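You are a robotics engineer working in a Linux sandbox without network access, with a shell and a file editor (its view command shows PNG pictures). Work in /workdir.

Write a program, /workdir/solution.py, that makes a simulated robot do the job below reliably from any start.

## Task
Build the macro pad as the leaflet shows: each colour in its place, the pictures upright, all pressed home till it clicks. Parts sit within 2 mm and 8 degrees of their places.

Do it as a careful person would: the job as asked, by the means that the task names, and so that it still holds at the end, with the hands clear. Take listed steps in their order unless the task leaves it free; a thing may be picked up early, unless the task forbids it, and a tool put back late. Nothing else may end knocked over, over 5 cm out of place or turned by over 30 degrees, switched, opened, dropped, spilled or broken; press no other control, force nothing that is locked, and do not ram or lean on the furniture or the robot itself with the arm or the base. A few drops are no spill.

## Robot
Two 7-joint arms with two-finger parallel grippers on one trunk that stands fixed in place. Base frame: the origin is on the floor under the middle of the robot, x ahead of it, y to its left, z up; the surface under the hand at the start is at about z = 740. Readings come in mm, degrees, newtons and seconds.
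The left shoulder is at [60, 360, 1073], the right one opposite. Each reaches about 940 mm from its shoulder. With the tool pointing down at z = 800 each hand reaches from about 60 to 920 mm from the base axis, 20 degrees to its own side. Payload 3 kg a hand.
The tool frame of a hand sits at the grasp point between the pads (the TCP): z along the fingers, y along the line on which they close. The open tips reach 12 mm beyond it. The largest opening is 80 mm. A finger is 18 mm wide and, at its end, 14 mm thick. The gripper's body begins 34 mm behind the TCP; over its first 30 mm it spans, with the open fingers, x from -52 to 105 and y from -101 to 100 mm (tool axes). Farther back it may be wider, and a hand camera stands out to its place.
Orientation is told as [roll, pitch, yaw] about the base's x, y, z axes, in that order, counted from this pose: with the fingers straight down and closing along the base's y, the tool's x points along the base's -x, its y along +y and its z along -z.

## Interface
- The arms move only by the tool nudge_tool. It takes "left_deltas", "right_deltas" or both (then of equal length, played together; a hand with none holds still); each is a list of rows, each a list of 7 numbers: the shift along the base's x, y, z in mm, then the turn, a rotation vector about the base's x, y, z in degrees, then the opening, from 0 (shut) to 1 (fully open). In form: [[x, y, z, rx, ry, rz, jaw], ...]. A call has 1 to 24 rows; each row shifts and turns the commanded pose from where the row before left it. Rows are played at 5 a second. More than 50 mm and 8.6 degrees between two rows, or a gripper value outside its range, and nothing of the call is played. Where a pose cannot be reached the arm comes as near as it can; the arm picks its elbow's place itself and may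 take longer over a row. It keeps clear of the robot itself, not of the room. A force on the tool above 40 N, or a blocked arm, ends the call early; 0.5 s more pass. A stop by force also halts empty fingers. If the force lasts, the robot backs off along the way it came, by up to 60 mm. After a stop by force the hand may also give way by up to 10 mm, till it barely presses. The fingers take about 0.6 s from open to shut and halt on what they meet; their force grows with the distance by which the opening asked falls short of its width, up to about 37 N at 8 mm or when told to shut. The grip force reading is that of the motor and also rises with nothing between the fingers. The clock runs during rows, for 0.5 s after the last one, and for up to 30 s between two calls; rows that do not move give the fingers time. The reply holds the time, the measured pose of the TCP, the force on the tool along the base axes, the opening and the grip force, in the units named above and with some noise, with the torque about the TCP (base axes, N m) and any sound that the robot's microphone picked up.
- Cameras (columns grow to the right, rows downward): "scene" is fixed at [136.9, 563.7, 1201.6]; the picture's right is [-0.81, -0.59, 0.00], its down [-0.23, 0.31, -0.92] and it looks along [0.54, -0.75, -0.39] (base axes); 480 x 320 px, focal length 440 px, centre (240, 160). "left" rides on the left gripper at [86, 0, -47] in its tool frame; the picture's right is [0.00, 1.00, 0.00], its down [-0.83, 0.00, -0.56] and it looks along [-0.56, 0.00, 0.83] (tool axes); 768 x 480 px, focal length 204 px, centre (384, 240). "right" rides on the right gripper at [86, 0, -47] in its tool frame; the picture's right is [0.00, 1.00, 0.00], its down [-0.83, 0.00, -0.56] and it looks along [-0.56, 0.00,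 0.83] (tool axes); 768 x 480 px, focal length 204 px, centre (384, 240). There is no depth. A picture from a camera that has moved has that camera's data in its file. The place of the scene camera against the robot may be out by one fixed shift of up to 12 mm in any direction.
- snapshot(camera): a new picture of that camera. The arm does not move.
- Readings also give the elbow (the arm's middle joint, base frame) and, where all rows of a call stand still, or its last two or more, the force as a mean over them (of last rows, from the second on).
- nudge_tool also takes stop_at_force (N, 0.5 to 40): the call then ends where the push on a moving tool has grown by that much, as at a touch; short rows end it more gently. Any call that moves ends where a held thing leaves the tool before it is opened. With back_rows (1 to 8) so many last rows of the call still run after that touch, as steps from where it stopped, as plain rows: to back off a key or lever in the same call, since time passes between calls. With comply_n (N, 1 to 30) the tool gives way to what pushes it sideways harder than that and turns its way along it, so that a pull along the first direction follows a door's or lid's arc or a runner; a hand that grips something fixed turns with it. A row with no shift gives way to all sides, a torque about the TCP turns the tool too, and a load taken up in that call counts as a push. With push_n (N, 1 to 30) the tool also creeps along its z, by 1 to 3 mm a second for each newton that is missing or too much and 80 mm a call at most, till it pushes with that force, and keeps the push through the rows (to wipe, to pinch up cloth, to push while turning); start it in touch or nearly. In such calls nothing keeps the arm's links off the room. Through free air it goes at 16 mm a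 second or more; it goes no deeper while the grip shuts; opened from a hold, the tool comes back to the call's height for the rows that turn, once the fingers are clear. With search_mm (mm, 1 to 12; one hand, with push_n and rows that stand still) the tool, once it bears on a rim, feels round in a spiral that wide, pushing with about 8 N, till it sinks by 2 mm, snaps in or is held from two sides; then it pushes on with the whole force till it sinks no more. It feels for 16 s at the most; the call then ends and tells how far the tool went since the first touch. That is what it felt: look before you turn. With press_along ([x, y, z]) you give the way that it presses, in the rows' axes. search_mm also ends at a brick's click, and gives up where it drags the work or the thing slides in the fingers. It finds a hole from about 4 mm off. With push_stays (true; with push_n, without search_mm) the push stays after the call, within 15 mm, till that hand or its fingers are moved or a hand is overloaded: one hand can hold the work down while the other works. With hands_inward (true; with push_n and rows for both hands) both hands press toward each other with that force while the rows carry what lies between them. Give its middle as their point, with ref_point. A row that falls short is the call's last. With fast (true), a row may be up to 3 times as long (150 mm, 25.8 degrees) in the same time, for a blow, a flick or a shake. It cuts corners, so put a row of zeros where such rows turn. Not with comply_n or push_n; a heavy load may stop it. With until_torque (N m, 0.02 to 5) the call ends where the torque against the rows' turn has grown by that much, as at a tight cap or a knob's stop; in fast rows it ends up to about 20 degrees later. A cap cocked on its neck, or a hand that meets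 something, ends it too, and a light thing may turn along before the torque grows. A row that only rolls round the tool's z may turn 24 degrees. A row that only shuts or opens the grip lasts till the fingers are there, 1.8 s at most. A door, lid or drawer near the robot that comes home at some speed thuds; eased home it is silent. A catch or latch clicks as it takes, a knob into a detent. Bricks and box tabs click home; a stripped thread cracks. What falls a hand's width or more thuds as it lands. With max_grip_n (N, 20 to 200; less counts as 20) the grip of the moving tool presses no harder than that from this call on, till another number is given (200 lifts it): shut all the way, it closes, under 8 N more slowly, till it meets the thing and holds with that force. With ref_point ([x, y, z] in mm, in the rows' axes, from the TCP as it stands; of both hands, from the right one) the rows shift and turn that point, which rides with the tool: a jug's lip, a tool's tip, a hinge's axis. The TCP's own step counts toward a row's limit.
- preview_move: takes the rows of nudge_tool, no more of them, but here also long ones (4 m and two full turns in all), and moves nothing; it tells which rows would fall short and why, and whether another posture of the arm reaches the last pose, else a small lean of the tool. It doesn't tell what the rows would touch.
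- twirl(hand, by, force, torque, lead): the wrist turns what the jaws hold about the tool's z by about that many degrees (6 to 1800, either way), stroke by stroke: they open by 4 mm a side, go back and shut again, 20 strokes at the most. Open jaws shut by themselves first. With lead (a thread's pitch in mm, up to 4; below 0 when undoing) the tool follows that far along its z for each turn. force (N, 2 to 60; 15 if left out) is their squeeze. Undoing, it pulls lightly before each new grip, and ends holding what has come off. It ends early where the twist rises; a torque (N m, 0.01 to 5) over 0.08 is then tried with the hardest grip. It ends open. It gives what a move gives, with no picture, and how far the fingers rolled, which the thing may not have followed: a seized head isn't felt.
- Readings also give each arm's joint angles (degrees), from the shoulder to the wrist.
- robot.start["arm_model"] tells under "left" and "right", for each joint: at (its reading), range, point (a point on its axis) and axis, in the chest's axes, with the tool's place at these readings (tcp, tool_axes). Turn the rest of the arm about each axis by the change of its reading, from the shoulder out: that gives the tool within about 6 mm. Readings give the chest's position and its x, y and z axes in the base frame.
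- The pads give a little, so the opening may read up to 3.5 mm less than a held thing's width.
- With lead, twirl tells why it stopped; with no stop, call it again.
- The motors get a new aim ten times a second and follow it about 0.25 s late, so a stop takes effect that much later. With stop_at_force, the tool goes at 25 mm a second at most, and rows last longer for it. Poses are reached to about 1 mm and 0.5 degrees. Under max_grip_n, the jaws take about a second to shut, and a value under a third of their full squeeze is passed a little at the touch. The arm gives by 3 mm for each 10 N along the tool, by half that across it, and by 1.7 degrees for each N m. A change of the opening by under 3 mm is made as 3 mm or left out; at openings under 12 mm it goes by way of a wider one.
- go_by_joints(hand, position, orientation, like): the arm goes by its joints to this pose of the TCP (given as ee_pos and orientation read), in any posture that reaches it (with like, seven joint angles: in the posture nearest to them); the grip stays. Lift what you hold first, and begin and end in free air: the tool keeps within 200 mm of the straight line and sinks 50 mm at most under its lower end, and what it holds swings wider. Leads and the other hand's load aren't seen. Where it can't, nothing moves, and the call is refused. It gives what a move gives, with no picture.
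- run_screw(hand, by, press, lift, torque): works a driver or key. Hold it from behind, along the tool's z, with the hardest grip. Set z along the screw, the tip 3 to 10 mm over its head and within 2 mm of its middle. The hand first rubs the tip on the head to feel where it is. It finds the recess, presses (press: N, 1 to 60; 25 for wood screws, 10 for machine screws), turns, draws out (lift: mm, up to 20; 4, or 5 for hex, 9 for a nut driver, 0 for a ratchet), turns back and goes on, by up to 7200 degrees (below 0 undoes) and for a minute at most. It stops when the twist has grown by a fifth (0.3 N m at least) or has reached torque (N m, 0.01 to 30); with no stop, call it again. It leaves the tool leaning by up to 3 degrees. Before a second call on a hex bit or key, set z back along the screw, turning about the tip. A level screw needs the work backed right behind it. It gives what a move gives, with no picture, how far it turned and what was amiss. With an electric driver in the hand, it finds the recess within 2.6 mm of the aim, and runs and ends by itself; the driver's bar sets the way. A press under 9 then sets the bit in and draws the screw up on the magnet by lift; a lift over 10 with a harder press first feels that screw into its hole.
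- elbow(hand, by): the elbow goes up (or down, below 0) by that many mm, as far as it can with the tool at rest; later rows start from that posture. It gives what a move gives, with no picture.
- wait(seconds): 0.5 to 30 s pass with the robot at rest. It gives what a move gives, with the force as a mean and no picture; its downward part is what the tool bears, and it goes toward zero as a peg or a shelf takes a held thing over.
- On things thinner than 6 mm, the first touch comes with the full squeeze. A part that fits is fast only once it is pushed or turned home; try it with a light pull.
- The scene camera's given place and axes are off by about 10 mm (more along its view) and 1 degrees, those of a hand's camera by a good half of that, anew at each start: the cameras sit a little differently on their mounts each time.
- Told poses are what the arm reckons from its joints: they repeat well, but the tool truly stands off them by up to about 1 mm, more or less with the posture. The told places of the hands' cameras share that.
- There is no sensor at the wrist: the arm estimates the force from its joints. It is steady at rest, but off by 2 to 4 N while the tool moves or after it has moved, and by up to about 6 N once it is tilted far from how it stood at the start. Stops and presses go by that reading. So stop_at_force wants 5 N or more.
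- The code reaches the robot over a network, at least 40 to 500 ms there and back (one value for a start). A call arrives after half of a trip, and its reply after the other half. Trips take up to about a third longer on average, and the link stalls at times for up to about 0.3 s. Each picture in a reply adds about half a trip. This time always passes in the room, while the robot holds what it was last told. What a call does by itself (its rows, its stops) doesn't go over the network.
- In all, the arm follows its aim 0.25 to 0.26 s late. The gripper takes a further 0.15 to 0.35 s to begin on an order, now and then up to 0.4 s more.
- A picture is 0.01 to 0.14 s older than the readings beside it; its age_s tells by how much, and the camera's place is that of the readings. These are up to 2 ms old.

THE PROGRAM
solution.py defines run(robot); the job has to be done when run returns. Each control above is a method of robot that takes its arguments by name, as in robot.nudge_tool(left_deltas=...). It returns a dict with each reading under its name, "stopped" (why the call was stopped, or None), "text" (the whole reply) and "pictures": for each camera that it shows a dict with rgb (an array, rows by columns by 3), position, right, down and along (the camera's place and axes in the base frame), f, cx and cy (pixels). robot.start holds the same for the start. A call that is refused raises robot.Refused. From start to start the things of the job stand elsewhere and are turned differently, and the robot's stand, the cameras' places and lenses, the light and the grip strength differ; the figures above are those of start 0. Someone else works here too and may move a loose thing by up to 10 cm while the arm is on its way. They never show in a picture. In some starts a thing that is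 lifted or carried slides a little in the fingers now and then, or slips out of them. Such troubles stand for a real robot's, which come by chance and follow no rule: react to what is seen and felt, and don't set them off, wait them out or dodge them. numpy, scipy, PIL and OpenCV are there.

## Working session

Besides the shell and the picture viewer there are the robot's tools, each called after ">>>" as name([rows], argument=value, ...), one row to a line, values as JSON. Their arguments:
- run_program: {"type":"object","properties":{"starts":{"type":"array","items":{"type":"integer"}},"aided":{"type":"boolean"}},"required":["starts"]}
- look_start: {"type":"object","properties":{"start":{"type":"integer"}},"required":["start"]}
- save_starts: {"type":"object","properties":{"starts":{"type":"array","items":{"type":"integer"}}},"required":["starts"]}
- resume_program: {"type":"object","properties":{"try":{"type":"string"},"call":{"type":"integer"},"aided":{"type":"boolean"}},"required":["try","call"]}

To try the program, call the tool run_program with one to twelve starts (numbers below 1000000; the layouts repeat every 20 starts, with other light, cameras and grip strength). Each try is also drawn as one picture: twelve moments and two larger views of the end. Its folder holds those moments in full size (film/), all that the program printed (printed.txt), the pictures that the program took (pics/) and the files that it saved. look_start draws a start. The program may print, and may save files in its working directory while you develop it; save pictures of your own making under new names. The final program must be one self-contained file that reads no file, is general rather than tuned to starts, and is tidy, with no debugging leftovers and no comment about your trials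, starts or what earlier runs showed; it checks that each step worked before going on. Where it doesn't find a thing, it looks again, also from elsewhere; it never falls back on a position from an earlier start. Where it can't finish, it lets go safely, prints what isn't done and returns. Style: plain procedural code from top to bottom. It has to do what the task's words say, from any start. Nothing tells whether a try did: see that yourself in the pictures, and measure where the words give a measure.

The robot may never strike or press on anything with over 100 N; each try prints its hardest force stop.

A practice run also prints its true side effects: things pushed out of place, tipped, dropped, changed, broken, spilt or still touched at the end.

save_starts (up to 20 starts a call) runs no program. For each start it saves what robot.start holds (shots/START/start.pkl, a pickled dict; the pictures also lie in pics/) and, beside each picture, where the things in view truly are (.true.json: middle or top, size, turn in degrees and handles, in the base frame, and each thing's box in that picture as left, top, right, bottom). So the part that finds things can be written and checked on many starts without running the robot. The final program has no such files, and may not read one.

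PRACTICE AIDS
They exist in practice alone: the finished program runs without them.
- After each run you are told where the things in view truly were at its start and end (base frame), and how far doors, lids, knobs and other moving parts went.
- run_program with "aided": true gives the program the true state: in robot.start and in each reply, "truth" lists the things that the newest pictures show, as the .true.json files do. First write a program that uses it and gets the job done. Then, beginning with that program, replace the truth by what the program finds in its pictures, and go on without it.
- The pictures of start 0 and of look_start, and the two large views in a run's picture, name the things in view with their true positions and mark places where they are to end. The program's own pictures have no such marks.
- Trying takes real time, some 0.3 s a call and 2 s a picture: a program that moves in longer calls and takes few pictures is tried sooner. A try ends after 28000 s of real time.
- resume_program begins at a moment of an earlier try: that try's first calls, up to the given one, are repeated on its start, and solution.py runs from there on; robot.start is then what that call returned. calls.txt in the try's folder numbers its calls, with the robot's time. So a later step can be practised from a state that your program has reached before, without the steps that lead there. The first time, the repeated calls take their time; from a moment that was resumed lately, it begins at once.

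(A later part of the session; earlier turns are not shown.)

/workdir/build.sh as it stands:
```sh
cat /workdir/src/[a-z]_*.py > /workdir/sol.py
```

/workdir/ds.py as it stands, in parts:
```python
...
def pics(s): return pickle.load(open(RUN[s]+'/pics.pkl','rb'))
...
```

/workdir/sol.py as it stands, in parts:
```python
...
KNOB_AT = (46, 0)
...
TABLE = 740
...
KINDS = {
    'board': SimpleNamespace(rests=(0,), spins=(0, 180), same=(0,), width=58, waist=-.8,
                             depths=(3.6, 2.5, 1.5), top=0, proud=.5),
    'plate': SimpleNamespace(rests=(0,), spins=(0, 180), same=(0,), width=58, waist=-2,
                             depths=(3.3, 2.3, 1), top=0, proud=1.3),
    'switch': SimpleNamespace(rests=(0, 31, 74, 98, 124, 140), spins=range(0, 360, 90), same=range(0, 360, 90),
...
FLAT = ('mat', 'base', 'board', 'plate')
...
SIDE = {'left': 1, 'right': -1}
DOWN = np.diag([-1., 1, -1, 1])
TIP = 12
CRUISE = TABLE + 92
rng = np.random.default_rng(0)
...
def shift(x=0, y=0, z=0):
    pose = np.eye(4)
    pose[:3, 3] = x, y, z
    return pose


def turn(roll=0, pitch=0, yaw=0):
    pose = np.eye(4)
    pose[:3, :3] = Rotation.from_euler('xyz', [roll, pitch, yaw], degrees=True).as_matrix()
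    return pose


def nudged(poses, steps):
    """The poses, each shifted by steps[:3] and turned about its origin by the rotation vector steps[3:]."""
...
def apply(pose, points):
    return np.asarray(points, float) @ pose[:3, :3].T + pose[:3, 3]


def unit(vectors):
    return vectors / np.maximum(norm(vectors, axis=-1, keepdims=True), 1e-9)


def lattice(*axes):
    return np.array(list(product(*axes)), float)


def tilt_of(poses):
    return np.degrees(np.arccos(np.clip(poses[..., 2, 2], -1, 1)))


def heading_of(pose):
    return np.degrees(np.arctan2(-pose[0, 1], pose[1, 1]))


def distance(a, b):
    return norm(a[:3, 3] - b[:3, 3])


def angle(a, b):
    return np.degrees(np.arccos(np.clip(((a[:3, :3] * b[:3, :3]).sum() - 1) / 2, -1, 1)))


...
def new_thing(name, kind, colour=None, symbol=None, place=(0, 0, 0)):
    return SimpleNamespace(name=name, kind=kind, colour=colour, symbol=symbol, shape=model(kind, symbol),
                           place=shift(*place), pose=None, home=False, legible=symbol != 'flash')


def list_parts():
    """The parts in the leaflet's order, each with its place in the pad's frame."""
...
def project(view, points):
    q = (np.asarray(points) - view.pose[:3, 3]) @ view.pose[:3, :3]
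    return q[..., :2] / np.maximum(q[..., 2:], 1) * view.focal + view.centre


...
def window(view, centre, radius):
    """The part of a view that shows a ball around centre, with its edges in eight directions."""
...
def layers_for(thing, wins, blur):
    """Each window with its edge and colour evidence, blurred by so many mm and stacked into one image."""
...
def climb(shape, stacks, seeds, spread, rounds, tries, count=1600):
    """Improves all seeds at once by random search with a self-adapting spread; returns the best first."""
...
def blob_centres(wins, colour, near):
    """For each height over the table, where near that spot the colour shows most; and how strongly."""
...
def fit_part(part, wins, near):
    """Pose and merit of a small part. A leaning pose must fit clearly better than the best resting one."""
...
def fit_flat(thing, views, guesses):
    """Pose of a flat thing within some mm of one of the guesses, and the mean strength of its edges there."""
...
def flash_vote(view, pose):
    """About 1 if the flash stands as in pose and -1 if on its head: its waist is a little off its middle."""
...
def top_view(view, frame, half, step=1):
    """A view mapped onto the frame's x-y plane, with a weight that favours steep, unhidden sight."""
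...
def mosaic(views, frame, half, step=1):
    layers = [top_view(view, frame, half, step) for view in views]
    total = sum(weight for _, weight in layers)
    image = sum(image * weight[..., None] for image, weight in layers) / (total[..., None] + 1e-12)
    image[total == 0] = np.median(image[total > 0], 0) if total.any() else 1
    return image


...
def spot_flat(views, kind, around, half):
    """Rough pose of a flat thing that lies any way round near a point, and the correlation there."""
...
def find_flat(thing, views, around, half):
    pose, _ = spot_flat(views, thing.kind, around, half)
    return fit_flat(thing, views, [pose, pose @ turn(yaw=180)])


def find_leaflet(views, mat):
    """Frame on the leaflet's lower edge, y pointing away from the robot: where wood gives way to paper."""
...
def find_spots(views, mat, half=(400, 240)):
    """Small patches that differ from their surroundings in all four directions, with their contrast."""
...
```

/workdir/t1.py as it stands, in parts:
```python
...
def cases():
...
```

```bash
cd /workdir && cat > src/d_hand.py <<'E'
# ---------------------------------------------------------------- reach and room for the hands

def shoulder(hand):
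    return np.array([60., 360 * SIDE[hand], 1073])


def mid_heading(hand, point):
    """The heading in the middle of the wrist's range at that point."""
    dx, dy = point[:2] - shoulder(hand)[:2]
    return np.degrees(np.arctan2(dy, dx)) - 45 * SIDE[hand]


def angles(hand, pose):
    roll, pitch, yaw = Rotation.from_matrix((pose @ DOWN)[:3, :3]).as_euler('xyz', degrees=True)
    middle = mid_heading(hand, pose[:3, 3])
    return np.array([roll, pitch, middle + (yaw - middle + 180) % 360 - 180])


def wrist(hand, pose):
    along = pose[:3, 2]
    forearm = unit((pose[:3, 3] - shoulder(hand)) * (1, 1, 0)) - (0, 0, .45)
    return pose[:3, 3] - 207 * along - 88 * unit(forearm - along * (forearm @ along))


def strain(hand, pose):
    """The share of the arm's reach or of the wrist's turn that a pose takes, whichever is greater."""
    twist = (heading_of(pose) - mid_heading(hand, pose[:3, 3]) + 180) % 360 - 180
    return max(norm(wrist(hand, pose) - shoulder(hand)) / 700, abs(twist) / 148)


def within_reach(hand, pose):
    inward = unit((shoulder(hand) - pose[:3, 3]) * (1, 1, 0))
    while norm(wrist(hand, pose) - shoulder(hand)) > 695:
        pose = shift(*3 * inward) @ pose
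    return pose


@lru_cache(None)
def finger_points(jaw):
    x, share, z = lattice(np.linspace(-9, 9, 5), np.linspace(0, 1, 4), (TIP, 8, 3, -3, -15, -35)).T
    finger = np.c_[x, jaw / 2 + share * np.interp(z, (-35, 8), (26, 13.7)), z]
    return finger, finger * (1, -1, 1)


def shell_points(lens):
    """Outline of the hand behind its fingers: body, side box, wrist and the camera, whose lens sits at lens."""
    body = lattice((-25, 0, 25), np.linspace(-105, 105, 15), (-32, -70))
    side_box = lattice((-55, -42, -29), (-20, 0, 20), (-43, -65, -88))
    camera = lattice((-15, 0, 14, 29), (-24, -8, 8, 24), (3, -18, -40))
    flange = [(r * np.cos(a), r * np.sin(a), z) for a in np.arange(12) * np.pi / 6 for r, z in ((98, -112), (98, -155))]
    return np.vstack([body, side_box, camera + (86, 0, -47), camera + lens, flange])


def obstacles(job, but=None):
    """All that is known to stand around, as boxes: their inverse poses and half sizes."""
    boxes = [(shift(z=TABLE - 500), (3000, 3000, 500))]
    if job.leaflet is not None:
        boxes.append((job.leaflet @ turn(roll=60) @ shift(0, 150, -100), (230, 170, 103)))
    for thing in [job.mat, job.base] + job.parts:
        if thing.pose is not None and thing is not but:
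            boxes += [(thing.pose @ at, half) for at, half in thing.shape.boxes]
    return inv([at for at, _ in boxes]), np.float32([half for _, half in boxes])


def clearance(job, hand, pose, jaw, room):
    """The least gap between the hand at this pose and the obstacles in room."""
    points = apply(pose, np.vstack([*finger_points(jaw), job.eyes[hand].shell]))
    points = np.vstack([points, wrist(hand, pose) - (0, 0, 68)])
    frames, halves = room
    local = np.float32(frames[:, :3]) @ np.float32(np.c_[points, np.ones(len(points))].T)
    return (np.abs(local) - halves[:, :, None]).max(1).min()


def usable(job, hand, pose, jaw, room, gap):
    missed = any(who == hand and distance(pose, at) < 40 and angle(pose, at) < 8 for who, at in job.unreached)
    return strain(hand, pose) <= 1 and not missed and clearance(job, hand, pose, jaw, room) >= gap


# ---------------------------------------------------------------- moving the working hand

def tool(job):
    return shift(*job.reply[job.hand + '_ee_pos']) @ turn(*job.reply[job.hand + '_orientation']) @ DOWN


def opening(job):
    return job.reply[job.hand + '_gripper_width']


def between(hand, start, goal, step):
    """Poses from start to goal, one for each row; the wrist turns the way that stays within its range."""
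    a, b = angles(hand, start), angles(hand, goal)
    n = int(max(distance(start, goal) / step, np.abs(b - a).sum() / 8.3)) + 1
    return [shift(*at) @ turn(*turns) @ DOWN
            for at, turns in zip(np.linspace(start[:3, 3], goal[:3, 3], n + 1), np.linspace(a, b, n + 1))]


def route(hand, stops, step):
    return stops[:1] + [pose for a, b in zip(stops, stops[1:]) for pose in between(hand, a, b, step)[1:]]


def move(job, *goals, step=40, rest=1, **options):
    """Takes the tool through the goals and lets it rest for some rows. False if it was stopped."""
    poses, jaw = route(job.hand, [tool(job), *goals], step), job.jaws[job.hand] / 80
    rows = [[*(b - a)[:3, 3].tolist(), *Rotation.from_matrix((b @ inv(a))[:3, :3]).as_rotvec(True).tolist(), jaw]
            for a, b in zip(poses, poses[1:])] + [[0, 0, 0, 0, 0, 0, jaw]] * rest
    for first in range(0, len(rows), 24):
        job.reply = job.robot.nudge_tool(**{job.hand + '_deltas': rows[first:first + 24]}, **options)
        job.clicked = job.clicked or 'snap' in job.reply['text']
        if job.reply['stopped']:
            return False
    return True


def set_jaw(job, width):
    job.jaws[job.hand] = width
    move(job, rest=2)


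def settle(job, goal):
    """Works off what the tool still lacks of the goal. False, and remembered, if the arm cannot get there."""
    for _ in range(3):
        if distance(tool(job), goal) < .35 and angle(tool(job), goal) < .4:
            return True
        move(job, goal, step=5, rest=2)
    if distance(tool(job), goal) < 1.5 and angle(tool(job), goal) < 2:
        return True
    job.unreached.append((job.hand, goal))
    return False


def travel(job, goal, rest=1):
    """Goes to the goal straight if that way is free, else over the top and back from the leaflet."""
    start, room, jaw = tool(job), obstacles(job, job.load), job.jaws[job.hand]
    height = max(start[2, 3], goal[2, 3], CRUISE)
    ways = [[goal]] if job.load is None or min(start[2, 3], goal[2, 3]) > CRUISE - 12 else []
    for back, up in ((0, 0), (0, 30), (50, 30), (100, 50), (160, 70)):
        ways.append([shift(-x, 0, height + up - end[2, 3]) @ end
                     for end, x in ((start, 0), (start, back), (goal, back), (goal, 0))] + [goal])
    enough = min(12, *(clearance(job, job.hand, end, jaw, room) - .5 for end in (start, goal)))
    best, widest = None, -np.inf
    for way in ways:
        gap = min(clearance(job, job.hand, pose, jaw, room) for pose in route(job.hand, [start] + way, 15))
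        if gap > widest:
            best, widest = way, gap
        if gap >= enough:
            break
    return move(job, *best, rest=rest)


def rise(job, height=30):
    move(job, shift(z=4) @ tool(job), step=2, rest=0)
    move(job, shift(z=height - 4) @ tool(job), step=10)


def park(job):
    travel(job, shift(400, 450 * SIDE[job.hand], 1000) @ DOWN)


def use(job, hand):
    """Makes hand the working hand; the other one waits out of the way."""
    if hand != job.hand:
        park(job)
        job.hand = hand


E
cat > src/e_look.py <<'E'
# ---------------------------------------------------------------- looking

def picture(job):
    """A view from the working hand, with the pixels that the hand itself leaves free."""
    shot, eye = job.robot.snapshot(camera=job.hand)['pictures'][job.hand], job.eyes[job.hand]
    told = np.eye(4)
    told[:3] = np.c_[shot['right'], shot['down'], shot['along'], shot['position']]
    view = SimpleNamespace(told=told, tool=tool(job), pose=eye.offset @ told @ eye.mount, focal=shot['f'],
                           centre=np.array([shot['cx'], shot['cy']]) - .5, image=np.float32(shot['rgb'] / eye.grey),
                           free=np.ones(shot['rgb'].shape[:2], np.float32))
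    for points in (*finger_points(round(opening(job))), lattice((-26, 26), (-105, 105), (-30, -50))):
        outline = np.int32(project(view, apply(view.tool, points)))
        cv2.fillConvexPoly(view.free, cv2.convexHull(outline), 0)
    view.free = cv2.erode(view.free, np.ones((21, 21)))
    return view


def view_from(job, pose):
    travel(job, pose, rest=3)
    return picture(job)


def look(job, target, heading, sides=(-40, 40), height=50):
    """Views of a point from sideways shifted places, the hand turned as near to heading as there is room."""
    room = obstacles(job, job.load)
    for off in sorted(range(-160, 181, 20), key=abs):
        for up, (pitch, ahead) in product((0, 25), ((0, 55), (0, 25), (15, 55), (30, 55), (-20, 20))):
            poses = [shift(*target) @ turn(yaw=heading + off) @ shift(ahead, side, height + up)
                     @ turn(pitch=pitch) @ DOWN for side in sides]
            if all(usable(job, job.hand, pose, job.jaws[job.hand], room, 8) for pose in poses):
                if distance(tool(job), poses[-1]) < distance(tool(job), poses[0]):
                    poses.reverse()
                return [view_from(job, pose) for pose in poses]
    return []


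def nearer_hand(job, point):
    return min(SIDE, key=lambda hand: norm(point - shoulder(hand)) - 50 * (hand == job.hand))


def find_base(job):
    """Rough pose of the pad's base from high above, trying further places until it shows."""
    job.base.pose = None
    set_jaw(job, 0)
    for x, y in ((600, 40), (520, 160), (560, -100), (450, 40)):
        view = view_from(job, shift(x, y * SIDE[job.hand], TABLE + 220) @ DOWN)
        pose, fit = spot_flat([view], 'base', (x + 40, 0, TABLE + 20), 330)
        if fit > .55:
            job.base.pose = pose
            return True
    return False


def sight_ring(view, near, half, step, sizes):
    """The pixel at which the base's ring shows, or None."""
    image, _ = top_view(view, shift(*near), (half + 20, half + 20), step)
    best, strongest = None, .5
    for size in sizes:
        n = int(15 * size / step)
        radius = np.hypot(*np.mgrid[-n:n + 1, -n:n + 1]) * step
        ring = np.float32(np.clip((1.5 * size - abs(radius - 11.65 * size)) / step + .5, 0, 1))
        _, fit, _, corner = cv2.minMaxLoc(cv2.matchTemplate(image[..., 0] - image[..., 2], ring, cv2.TM_CCOEFF_NORMED))
        if fit > strongest:
            best, strongest = project(view, near + (*((np.add(corner, n) * step) - half - 20), 0)), fit
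    return best


def calibrate(job):
    """Finds how the working hand's camera really sits, from the ring seen under many turns of the hand."""
    hand, side, eye = job.hand, SIDE[job.hand], job.eyes[job.hand]
    ring, views = apply(job.base.pose, (*KNOB_AT, 0)), []
    for twist, pitch, x, y, z in ((45, -15, 20, 0, 132), (45, 0, 20, 45, 62), (45, 0, 60, -45, 62),
                                  (-45, -20, 0, 0, 77), (-45, 0, 80, -45, 57), (-45, 0, 0, 45, 57),
                                  (-45, 30, 40, 0, 82), (-125, 25, 40, 0, 132), (-125, 0, 80, 45, 57),
                                  (-125, 0, 0, -45, 57)):
        attitude = turn(pitch=pitch, yaw=mid_heading(hand, ring) + side * twist) @ DOWN
        views.append(view_from(job, within_reach(hand, shift(*ring) @ attitude @ shift(-x, -side * y, -z))))
    levers = np.vstack([np.c_[view.tool[:3, :3], np.eye(3)[:, :2]] for view in views])
    offset = shift(*-lstsq(levers, np.ravel([(view.told - view.tool)[:3, 3] for view in views]), rcond=None)[0][3:])

    def misses(guess, sightings):
        for view in views:
            view.pose = offset @ view.told @ nudged(np.eye(4), guess[:6])
        return np.ravel([(project(view, guess[6:]) - pixel) * norm(view.pose[:3, 3] - ring) / view.focal
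                         for view, pixel in sightings])

    guess = np.r_[np.zeros(6), ring]
    for half, step, sizes in ((35, .5, 1.07 ** np.arange(-4, 6)), (1, .1, [1])):
        misses(guess, [])
        sightings = [(view, sight_ring(view, guess[6:], half, step, sizes)) for view in views]
        sightings = [sighting for sighting in sightings if sighting[1] is not None]
        if len(sightings) < 8:
            return False
        guess = least_squares(misses, guess, loss='soft_l1', f_scale=.3, args=(sightings,)).x
    if np.std(misses(guess, sightings)) > .5:
        return False
    eye.offset, eye.mount = offset, nudged(np.eye(4), guess[:6])
    eye.shell = shell_points((inv(views[0].tool) @ views[0].pose)[:3, 3])
    job.base.pose = shift(*(guess[6:] - ring)[:2]) @ job.base.pose
    around = mosaic(views, job.base.pose @ shift(z=-12), (100, 60), 2)
    eye.grey = eye.grey * np.median(np.vstack([around[:6], around[-6:]]), (0, 1))
    return True


def locate_pad(job, views):
    """Follows the pad, which creeps on the mat, by its uppermost layer; all that is home goes with it."""
    layer = [job.base] + [part for part in job.parts[:2] if part.home]
    pose, strength = fit_flat(layer[-1], views, [layer[-1].pose])
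    if strength < .8:
        spotted, other = find_flat(layer[-1], views, layer[-1].pose[:3, 3], 190)
        pose, strength = (spotted, other) if other > 1.1 * strength else (pose, strength)
    if strength < .6:
        return False
    job.base.pose = shift(*pose[:2, 3], TABLE + 20) @ turn(yaw=heading_of(pose))
    for part in job.parts:
        if part.home:
            part.pose = job.base.pose @ part.place
    return True


def recognise(job, views, near):
    """Which loose small part lies near a point: (merit, part, pose), or None."""
    wins = [window(view, near, 38) for view in views]
    loose = [part for part in job.parts[2:] if not part.home]
    shows = {colour: blob_centres(wins, colour, near)[1] for colour in {part.colour for part in loose}}
    colours = [colour for colour in sorted(shows, key=shows.get)[-3:] if shows[colour] > .15]
    fits = [(part, *fit_part(part, wins, near)) for part in loose if part.colour in colours]
    fits = [(merit, part, pose) for part, pose, merit in fits if merit > 250 and norm(pose[:2, 3] - near[:2]) < 22
            and all(distance(pose, other.pose) > 6 for other in job.parts[2:] if other.home)]
    return max(fits, key=lambda fit: fit[0], default=None)


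def survey(job):
    """Looks the whole work area over and finds the parts whose whereabouts are not known."""
    views, middle = [], job.base.pose[:3, 3] + (*rng.uniform(-12, 12, 2), 0) * np.array(job.surveys > 0)
    job.surveys += 1
    for hand in sorted(SIDE, key=lambda hand: hand != job.hand):
        use(job, hand)
        set_jaw(job, 0)
        rows = [(-110, 0), (0, 20), (110, 30)]
        for (dx, pitch), dy in [(row, 75) for row in rows] + [(row, 255) for row in rows[::-1]]:
            lens = shift(middle[0] + dx, middle[1] + SIDE[hand] * dy, TABLE + 185)
            heading = mid_heading(hand, lens[:3, 3]) - 125 * SIDE[hand]
            pose = lens @ turn(pitch=pitch, yaw=heading) @ DOWN @ shift(-86, 0, 47)
            views.append(view_from(job, within_reach(hand, pose)))
    if job.mat.pose is None:
        pose, _ = find_flat(job.mat, views, (*middle[:2], TABLE + 8), 400)
        job.mat.pose = shift(*pose[:2, 3], TABLE + 8) @ turn(yaw=heading_of(pose))
        job.leaflet = find_leaflet(views, job.mat.pose)
    for part in job.parts[:2]:
        if part.pose is None:
            part.pose, _ = find_flat(part, views, (*job.mat.pose[:2, 3], TABLE + 23), 420)
    identify(job, *find_spots(views, job.mat.pose))


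def identify(job, spots, contrast):
    """Takes close looks at the clearest unexplained spots, then at fainter ones while parts are missing."""
    frames, halves = obstacles(job)
    beside = (np.abs(frames[:, :3] @ np.c_[spots + (0, 0, 7), np.ones(len(spots))].T) - halves[:, :, None]).max(1)
    contrast = np.where(beside[1] < 12, 0, np.where(beside[2:].min(0) < 3, contrast / 3, contrast))
    loose = [part for part in job.parts[2:] if not part.home]
    for part in loose:
        if part.pose is not None and norm(spots[:, :2] - part.pose[:2, 3], axis=1).min() > 16:
            part.pose = None
    best = {part.name: np.inf for part in loose if part.pose is not None}
    ranked = np.argsort(-contrast)
    clear = sorted((i for i in ranked if contrast[i] > .22), key=lambda i: -spots[i, 1] * SIDE[job.hand])
    for i in clear + [i for i in ranked if 0 < contrast[i] <= .22][:10]:
        if i not in clear and all(best.get(part.name, 0) > 330 for part in loose):
            break
        if any(part.pose is not None and norm(part.pose[:2, 3] - spots[i, :2]) < 17 for part in job.parts[2:]):
            continue
        use(job, nearer_hand(job, spots[i]))
        views = look(job, spots[i], 180)
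        found = views and recognise(job, views, spots[i])
        if found and found[0] > best.get(found[1].name, 0):
            best[found[1].name], part, part.pose = found
            part.legible = part.symbol != 'flash'


def examine(job, part, heading):
    """Takes a close look at where the part is thought to be and corrects its pose. False if it is not there."""
    before, near = part.pose, part.pose[:3, 3]
    flat = part.kind in FLAT
    views = look(job, near, heading, height=62 if flat else 50)
    if not views or (on_place(job, part) and not flat and not locate_pad(job, views)):
        return False
    if flat:
        part.pose, strength = fit_flat(part, views, [before])
        if strength < 1.1:
            part.pose, strength = find_flat(part, views, near, 190)
        return strength > .85
    pose, merit = fit_part(part, [window(view, near, 38) for view in views], near)
    if merit < 250 or distance(pose, before) > 3:
        found = recognise(job, views, near)
        if not found or found[1] is not part:
            return False
        pose = found[2]
    if part.symbol == 'flash':
        pose = min(pose, pose @ turn(yaw=180), key=lambda option: angle(option, before))
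        part.legible = part.legible and angle(pose, before) < 30 and distance(pose, before) < 8
    part.pose = pose
    return True


def read_flash(job, part):
    """Settles which way up the flash is by the votes of several close views."""
    votes = 0
    for round_, heading in enumerate(heading_of(tool(job)) + np.array([0, 20, -20, 40, -40, 60])):
        views = look(job, part.pose[:3, 3], heading, sides=(-22, 0, 22), height=32)
        votes += sum(flash_vote(view, part.pose) for view in views)
        if round_ and abs(votes) > 4.5:
            break
    part.pose = part.pose @ turn(yaw=180 * (votes < 0))
    part.legible = abs(votes) > 2


E
cat > src/f_plan.py <<'E'
# ---------------------------------------------------------------- planning grips

def on_place(job, part):
    """Whether the part sits on its place well enough to be pressed home."""
    off = inv(job.base.pose @ part.place) @ part.pose
    twist = tilt_of(off) if part.kind == 'knob' else min(angle(off, turn(yaw=a)) for a in KINDS[part.kind].same)
    return norm(off[:2, 3]) < 2 and abs(off[2, 3]) < 3.5 and twist < 9


def grip_pose(kind, spin, depth):
    """The tool's pose in the frame of a part that it holds squarely."""
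    return turn(yaw=spin) @ shift(z=KINDS[kind].waist - depth + TIP) @ DOWN


def squared(part, pose):
    """The pose, for the round knob spun so that one pair of grips is level."""
    if part.kind != 'knob' or tilt_of(pose) % 180 < 1:
        return pose
    return pose @ turn(yaw=np.degrees(np.arctan2(pose[2, 1], pose[2, 0])))


def approach(pick):
    """The steepest direction in which the open fingers come off what lies between them."""
    across = pick[:3, 1]
    return unit((0, 0, 1) - across * across[2])


def jaw_for(job, hand, part, pick, room):
    """The widest useful opening with which the hand gets to pick, or None."""
    for play in (10, 7, 4):
        jaw = KINDS[part.kind].width + play
        if all(usable(job, hand, shift(*approach(pick) * back) @ pick, jaw, room, 1.3) for back in (0, 8, 30)):
            return jaw
    return None


def seatings(job, part):
    """The ways to put the part on its place: those that let go of it lowest, the neighbours allowing."""
    kind, room = KINDS[part.kind], obstacles(job, part)
    for lift in (0, 1.5, 3, 4.5):
        target = job.base.pose @ part.place @ shift(z=kind.proud + lift)
        ways = [SimpleNamespace(hand=hand, spin=spin, depth=depth, lift=lift,
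                                pose=target @ grip_pose(part.kind, spin, depth))
                for hand, spin, depth in product(SIDE, kind.spins, kind.depths)]
        ways = [way for way in ways if usable(job, way.hand, way.pose, kind.width + 3, room, .8)]
        if ways:
            return ways
    return []


def plan_direct(job, part, pose, ways):
    """The best square grip on the part, lying at pose, with which it can go straight to its place; or None."""
    kind, room = KINDS[part.kind], obstacles(job, part)
    resting = kind.rests[:2] if part.kind == 'switch' else (0,)
    if part.kind not in FLAT and not any(abs(tilt_of(pose) - tilt) < 1 for tilt in resting):
        return None
    options = []
    for way, same in product(ways, kind.same):
        pick = pose @ grip_pose(part.kind, way.spin + same, way.depth)
        twist = abs(angles(way.hand, pick) - angles(way.hand, way.pose))[2]
        effort = sum(max(strain(way.hand, at) - .9, 0) for at in (pick, way.pose))
        if abs(pick[2, 1]) < .2 or part.kind in FLAT:
            options.append((-way.depth + 20 * effort + twist / 90 + 1.5 * (way.hand != job.hand), pick, way))
    plans = []
    for cost, pick, way in sorted(options, key=lambda option: option[0]):
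        if plans and cost > plans[0].cost:
            break
        jaw = jaw_for(job, way.hand, part, pick, room)
        if jaw:
            plans.append(SimpleNamespace(hand=way.hand, pick=pick, jaw=jaw, held=inv(pick) @ pose, way=way,
                                         cost=cost + (kind.width + 10 - jaw) / 3))
            plans.sort(key=lambda plan: plan.cost)
    return plans[0] if plans else None


def free_patch(job, part):
    """A bare place on the table in front of the mat, between the two arms."""
    others = [other.pose[:2, 3] for other in job.parts if other is not part and other.pose is not None]
    places = lattice(job.mat.pose[0, 3] - (175, 205), range(-160, 161, 20))
    return min(places, key=lambda at: abs(at[1]) - at[0] - 10 * min([90] + [norm(at - xy) for xy in others]))


def on_table(part, pose, patch):
    lowest = (part.shape.corners @ pose[2, :3]).min()
    return shift(*np.r_[patch, TABLE - lowest] - pose[:3, 3]) @ pose


def toppled(part, pose):
    """The pose turned to the nearest tilt at which the part lies still."""
    tilt = tilt_of(pose)
    rest = min(KINDS[part.kind].rests, key=lambda option: abs(option - tilt))
    return nudged(pose, np.r_[0, 0, 0, unit(np.cross((0, 0, 1), pose[:3, 2])) * (rest - tilt)])


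def set_downs(job, hand, part, held, pitch):
    """Tool poses that put the held part on the free patch, each with the pose in which it will come to rest."""
    room, patch, found = obstacles(job, part), free_patch(job, part), []
    for heading in range(0, 360, 20):
        lying = on_table(part, turn(pitch=pitch, yaw=heading) @ DOWN @ held, patch)
        poses = (shift(z=drop) @ lying @ inv(held) for drop in (.3, 1.5, 2.7))
        pose = next((at for at in poses if usable(job, hand, at, KINDS[part.kind].width + 8, room, 1.3)), None)
        if pose is not None:
            found.append((pose, on_table(part, toppled(part, lying), patch)))
    return sorted(found, key=lambda option: strain(hand, option[0]) + option[0][2, 3] / 10)


def plan_aside(job, part):
    """A grip from which the part can be set down on the free patch as nearly upright as can be; or None."""
    kind, room, pose = KINDS[part.kind], obstacles(job, part), squared(part, part.pose)
    pitches, options = np.arange(-30, 49, 3), []
    turned = np.array([turn(pitch=pitch) @ DOWN for pitch in pitches])
    waist = shift(*apply(pose, (0, 0, kind.waist)))
    for spin in kind.spins:
        across = (pose @ turn(yaw=spin))[:3, 1]
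        slope, heading = np.degrees([np.arcsin(across[2]), np.arctan2(-across[0], across[1])])
        depths = [depth for depth in kind.depths if depth >= 0 or tilt_of(pose) < 45]
        for attitude, pitch, depth in [(*a, d) for a in zip(turned, pitches) for d in depths] * (abs(slope) < 36):
            exact, pick = (waist @ turn(roll=roll, yaw=heading) @ attitude @ shift(z=depth - TIP)
                           for roll in (slope, np.clip(slope, -20, 20)))
            held = inv(exact) @ pose
            misses = np.abs(tilt_of(turned @ held)[:, None] - kind.rests)
            costs = 10 * misses.argmin(1) + .25 * misses.min(1) + .03 * np.abs(pitches)
            for hand, k in product(SIDE, np.argsort(costs)[:12]):
                cost = costs[k] + .03 * abs(pitch) + .1 * abs(slope) - .6 * depth + (hand != job.hand)
                options.append((cost, hand, (spin, pitch, depth), pick, held, pitches[k]))
    jaws, barred = {}, set()
    for _, hand, grip, pick, held, pitch in sorted(options, key=lambda option: option[0]):
        if (hand, grip) not in jaws:
            jaws[hand, grip] = jaw_for(job, hand, part, pick, room)
        key = hand, pitch, round((turn(pitch=pitch) @ DOWN @ held)[2, 3]), round(tilt_of(turn(pitch=pitch) @ DOWN @ held))
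        if jaws[hand, grip] and key not in barred:
            if set_downs(job, hand, part, held, pitch):
                return SimpleNamespace(hand=hand, pick=pick, jaw=jaws[hand, grip], held=held, way=None, pitch=pitch)
            barred.add(key)
    return None


def plan_for(job, part):
    direct = plan_direct(job, part, part.pose, seatings(job, part))
    return direct or (None if part.kind in FLAT else plan_aside(job, part))


E
cat > src/g_work.py <<'E'
# ---------------------------------------------------------------- handling the parts

def holding(job):
    return job.load is not None and opening(job) > KINDS[job.load.kind].width - 5


def let_go(job, play):
    set_jaw(job, round(opening(job) + play))
    job.load = None


def take(job, part, plan):
    """Grips and lifts the part. Returns its pose in the tool's frame, or None."""
    above, near = (shift(*approach(plan.pick) * back) @ plan.pick for back in (30, 8))
    job.jaws[job.hand] = plan.jaw
    travel(job, above)
    if not settle(job, above):
        return None
    if (move(job, near, step=4, stop_at_force=8) and settle(job, near)
            and move(job, plan.pick, step=2, rest=2, stop_at_force=8)):
        error = (inv(tool(job)) @ plan.pick)[:3, 3]
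        set_jaw(job, 0)
        if -4 < opening(job) - KINDS[part.kind].width < 1.5:
            job.load = part
            rise(job, 40)
            return shift(*error * (1, 0, 1)) @ plan.held if holding(job) else None
        set_jaw(job, plan.jaw)
    move(job, above, step=6)
    return None


def in_hand(part, views, held):
    """Where the part shows between the fingers, given that it can only slide and turn along the pads."""
    stage = shift(z=2 * TABLE)
    seed = stage @ held
    views = [SimpleNamespace(**{**vars(view), 'pose': stage @ inv(view.tool) @ view.pose}) for view in views]
    radius = norm(part.shape.corners, axis=1).max()
    wins = [window(view, seed[:3, 3], radius + 20) for view in views]
    spread = np.array([1, 0, 1, 0, 3, 0])
    seeds = nudged(seed, rng.normal(size=(16, 6)) * spread * 2)
    for blur, keep in ((1, 16), (.4, 8), (0, 3)):
        seeds, _ = climb(part.shape, layers_for(part, wins, blur), seeds[:keep], spread * (blur + .25), 8, 24)
    return inv(stage) @ seeds[0]


def set_aside(job, part, held, pitch):
    """Puts the held part on the free patch, if possible turned so that it can go straight to its place."""
    ways = seatings(job, part)
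    options = set_downs(job, job.hand, part, held, pitch) or set_downs(job, job.hand, part, held, 0)
    plans = [plan_direct(job, part, lying, ways) for _, lying in options]
    for k in np.argsort([plan.cost if plan else 99 for plan in plans], kind='stable'):
        pose, lying = options[k]
        travel(job, shift(z=30) @ pose)
        if not holding(job) or settle(job, shift(z=30) @ pose):
            break
    if not options or not holding(job):
        return
    move(job, shift(z=6) @ pose, step=4, stop_at_force=7) and move(job, pose, step=1.5, stop_at_force=7)
    if holding(job):
        let_go(job, 8)
        part.pose = lying
    rise(job)


def put_in_place(job, part, plan, held):
    """Lowers the held part onto its place and lets go if it sinks as it should."""
    kind, way = KINDS[part.kind], plan.way
    target = job.base.pose @ part.place @ shift(z=kind.proud + way.lift)
    goal = target @ grip_pose(part.kind, way.spin, way.depth) @ plan.held @ inv(held)
    travel(job, shift(z=30) @ goal)
    move(job, shift(z=15) @ goal, step=4, stop_at_force=7)
    if not (holding(job) and settle(job, shift(z=15) @ goal)):
        return
    job.clicked = False
    move(job, shift(z=-.7) @ goal, step=1.5, rest=2, stop_at_force=7)
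    if holding(job) and tool(job)[2, 3] < goal[2, 3] + 2:
        let_go(job, 4)
        part.pose = job.base.pose @ part.place
    rise(job, 35)


def handle(job, part, plan):
    """Carries out a plan; the part ends on its place, on the free patch, or where it was."""
    flat = part.kind in FLAT
    if flat and not locate_pad(job, look(job, job.base.pose[:3, 3], heading_of(plan.way.pose), height=62)):
        return
    held = take(job, part, plan)
    if held is not None and plan.way:
        target = (job.base.pose @ part.place)[:3, 3]
        views = [picture(job)] if flat else look(job, target, heading_of(plan.way.pose))
        if holding(job) and views and (flat or locate_pad(job, views)):
            seen = in_hand(part, views, held)
            put_in_place(job, part, plan, held)
    if holding(job) and flat:
        travel(job, shift(z=30) @ plan.pick)
        move(job, plan.pick, step=2, stop_at_force=7)
        let_go(job, 8)
        rise(job)
    elif holding(job):
        set_aside(job, part, held, 0 if plan.way else plan.pitch)
    if job.load is not None and not holding(job):
        job.load, part.pose = None, None


def press(job, part):
    """Presses the part with the shut finger tips until it clicks."""
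    top = apply(job.base.pose @ part.place, (0, 0, KINDS[part.kind].top + TIP))
    goal = shift(*top) @ turn(yaw=heading_of(tool(job))) @ DOWN
    # Under load the arm gives way upward and away from its shoulder, so the push leans against both.
    push = (.45 * unit((shoulder(job.hand) - top) * (1, 1, 0)) - (0, 0, 1)) * .3
    set_jaw(job, 0)
    travel(job, shift(z=25) @ goal)
    move(job, shift(z=6) @ goal, step=4, stop_at_force=8)
    if settle(job, shift(z=6) @ goal) and move(job, goal, step=1.5, stop_at_force=15):
        for force in (20, 6, 6):
            move(job, shift(*push * force) @ tool(job), step=1, rest=2)
            if job.clicked:
                break
    move(job, shift(z=20) @ goal, step=2)
    rise(job, 20)
    return job.clicked


def make_room(job, part):
    """Sets the nearest loose neighbour of a hemmed-in part aside."""
    others = [other for other in job.parts[2:] if other is not part and not other.home and other.pose is not None]
    for other in sorted(others, key=lambda other: distance(other.pose, part.pose))[:2]:
        plan = distance(other.pose, part.pose) < 70 and plan_aside(job, other)
        if plan:
            use(job, plan.hand)
            if not examine(job, other, heading_of(plan.pick)):
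                other.pose = None
            elif plan := plan_aside(job, other):
                use(job, plan.hand)
                handle(job, other, plan)
            return


def install(job, part):
    """Looks and acts in turn until the part has clicked home. False if that does not come about."""
    job.clicked = False
    for _ in range(14):
        if part.pose is None:
            survey(job)
            continue
        plan = None if on_place(job, part) else plan_for(job, part)
        use(job, plan.hand if plan else job.hand if on_place(job, part) else nearer_hand(job, part.pose[:3, 3]))
        if not examine(job, part, heading_of(plan.pick if plan else tool(job))):
            part.pose = None
        elif on_place(job, part):
            if press(job, part):
                part.home, part.pose = True, job.base.pose @ part.place
                return True
        elif not part.legible and tilt_of(part.pose) < 1:
            read_flash(job, part)
        elif plan := plan_for(job, part):
            use(job, plan.hand)
            handle(job, part, plan)
        else:
            make_room(job, part)
        if job.load is not None:
            return False
    return False


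def prepare(job):
    """Calibrates both hand cameras and finds the kit."""
    park(job)
    for hand in ('right', 'left'):
        use(job, hand)
        if not any(((job.base.pose is not None and not again) or find_base(job)) and calibrate(job)
                   for again in range(3)):
            return False
    survey(job)
    return True


def new_job(robot):
    eyes = {hand: SimpleNamespace(offset=np.eye(4), mount=np.eye(4), grey=np.full(3, 128.),
                                  shell=shell_points((86, 0, -47))) for hand in SIDE}
    return SimpleNamespace(robot=robot, reply=robot.start, hand='left', jaws={hand: 0 for hand in SIDE}, eyes=eyes,
                           load=None, clicked=False, unreached=[], surveys=0, leaflet=None,
                           mat=new_thing('mat', 'mat'), base=new_thing('base', 'base'), parts=list_parts())


def run(robot):
    job = new_job(robot)
    if prepare(job):
        for part in job.parts:
            if not install(job, part):
                break
    park(job)
    left = [part.name for part in job.parts if not part.home]
    print('Not done: ' + ', '.join(left) if left else 'The macro pad is built; every part has clicked home.')
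E
sh build.sh; python3 -c "import sol"; wc sol.py
cat > t16.py <<'E'
from t12 import *
R={r[0]:r for r in pickle.load(open('dev/res.pkl','rb'))}; C=pickle.load(open('dev/cases.pkl','rb'))
FIT={(C[i][0],C[i][1]):R[i][1] for i in R}; del C
B={s:[t for t in ds.pics(s)[0]['truth'] if t['name']=='macro pad base'][0]['centre'] for s in range(22,42)}
def scene(s):
    job=new_job(SimpleNamespace(start={})); b=B[s]
    job.base.pose=shift(*b)@turn(yaw=-90); job.mat.pose=shift(b[0]+25,b[1],748)@turn(yaw=-90)
    job.parts[0].pose=shift(b[0]-27,b[1]+195,763.6)@turn(yaw=-90); job.parts[1].pose=shift(b[0]+71,b[1]+195,763)@turn(yaw=-90)
    for p in job.parts[2:]: p.pose=FIT.get((s,p.name))
    far=max(p.pose[0,3] for p in job.parts if p.pose is not None)
    job.leaflet=shift(max(far+38,b[0]+200),b[1],740)@turn(yaw=-90)
    return job
def one(s):
    job=scene(s); out=[]; t0=time.time(); n=0
    for p in job.parts:
        if p.pose is None: p.home=True; p.pose=job.base.pose@p.place; continue
        o=f'{p.name[:3]}{p.kind[0]}{tilt_of(p.pose):.0f}'
        for k in range(5):
            plan=plan_for(job,p); n+=1
            if plan is None: o+=' NONE'; break
            job.hand=plan.hand
            if plan.way: o+=f' {plan.hand[0]}d{plan.way.depth}'+(f'L{plan.way.lift}' if plan.way.lift else '')+(f'j{plan.jaw-KINDS[p.kind].width}' if plan.jaw-KINDS[p.kind].width<10 else ''); break
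            ways=seatings(job,p); opts=set_downs(job,job.hand,p,plan.held,plan.pitch); pl=[plan_direct(job,p,l,ways) for _,l in opts]
            pose,p.pose=opts[np.argsort([q.cost if q else 99 for q in pl],kind='stable')[0]]
            o+=f' {plan.hand[0]}({angles(plan.hand,plan.pick)[1]:.0f},{plan.pitch})>{tilt_of(pose@plan.held):.0f}'
        if k or 'NONE' in o or 'j' in o or (s==22 and 'L' in o): out.append(o)
        p.home=True; p.pose=job.base.pose@p.place
    return f'{s} {time.time()-t0:.0f}s '+' | '.join(out)
if __name__=='__main__':
    from multiprocessing import Pool
    with Pool(2) as p:
        for r in p.imap(one,range(22,42)): print(r,flush=True)
E
time python3 t16.py
```

```text
 1297  8528 64488 sol.pymultiprocessing.pool.RemoteTraceback: 
"""
Traceback (most recent call last):
  File "/workdir/t16.py", line 19, in one
    plan=plan_for(job,p); n+=1
  File "/workdir/sol.py", line 1101, in plan_for
    return direct or (None if part.kind in FLAT else plan_aside(job, part))
                                                     ~~~~~~~~~~^^^^^^^^^^^
  File "/workdir/sol.py", line 1078, in plan_aside
    for attitude, pitch, depth in [(*a, d) for a in zip(turned, pitches) for d in depths] * (abs(slope) < 36):
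                                  ~~~~~~~~~~~~~~~~~~~~~~~~~~~~~~~~~~~~~~~~~~~~~~~~~~~~~~~~^~~~~~~~~~~~~~~~~~~
TypeError: can't multiply sequence by non-int of type 'numpy.bool'
"""

The above exception was the direct cause of the following exception:

Traceback (most recent call last):
  File "/workdir/t16.py", line 32, in <module>
    for r in p.imap(one,range(22,42)): print(r,flush=True)
             ~~~~~~^^^^^^^^^^^^^^^^^^
TypeError: can't multiply sequence by non-int of type 'numpy.bool'

real	0m11.354s
user	0m11.437s
sys	0m2.989s
```

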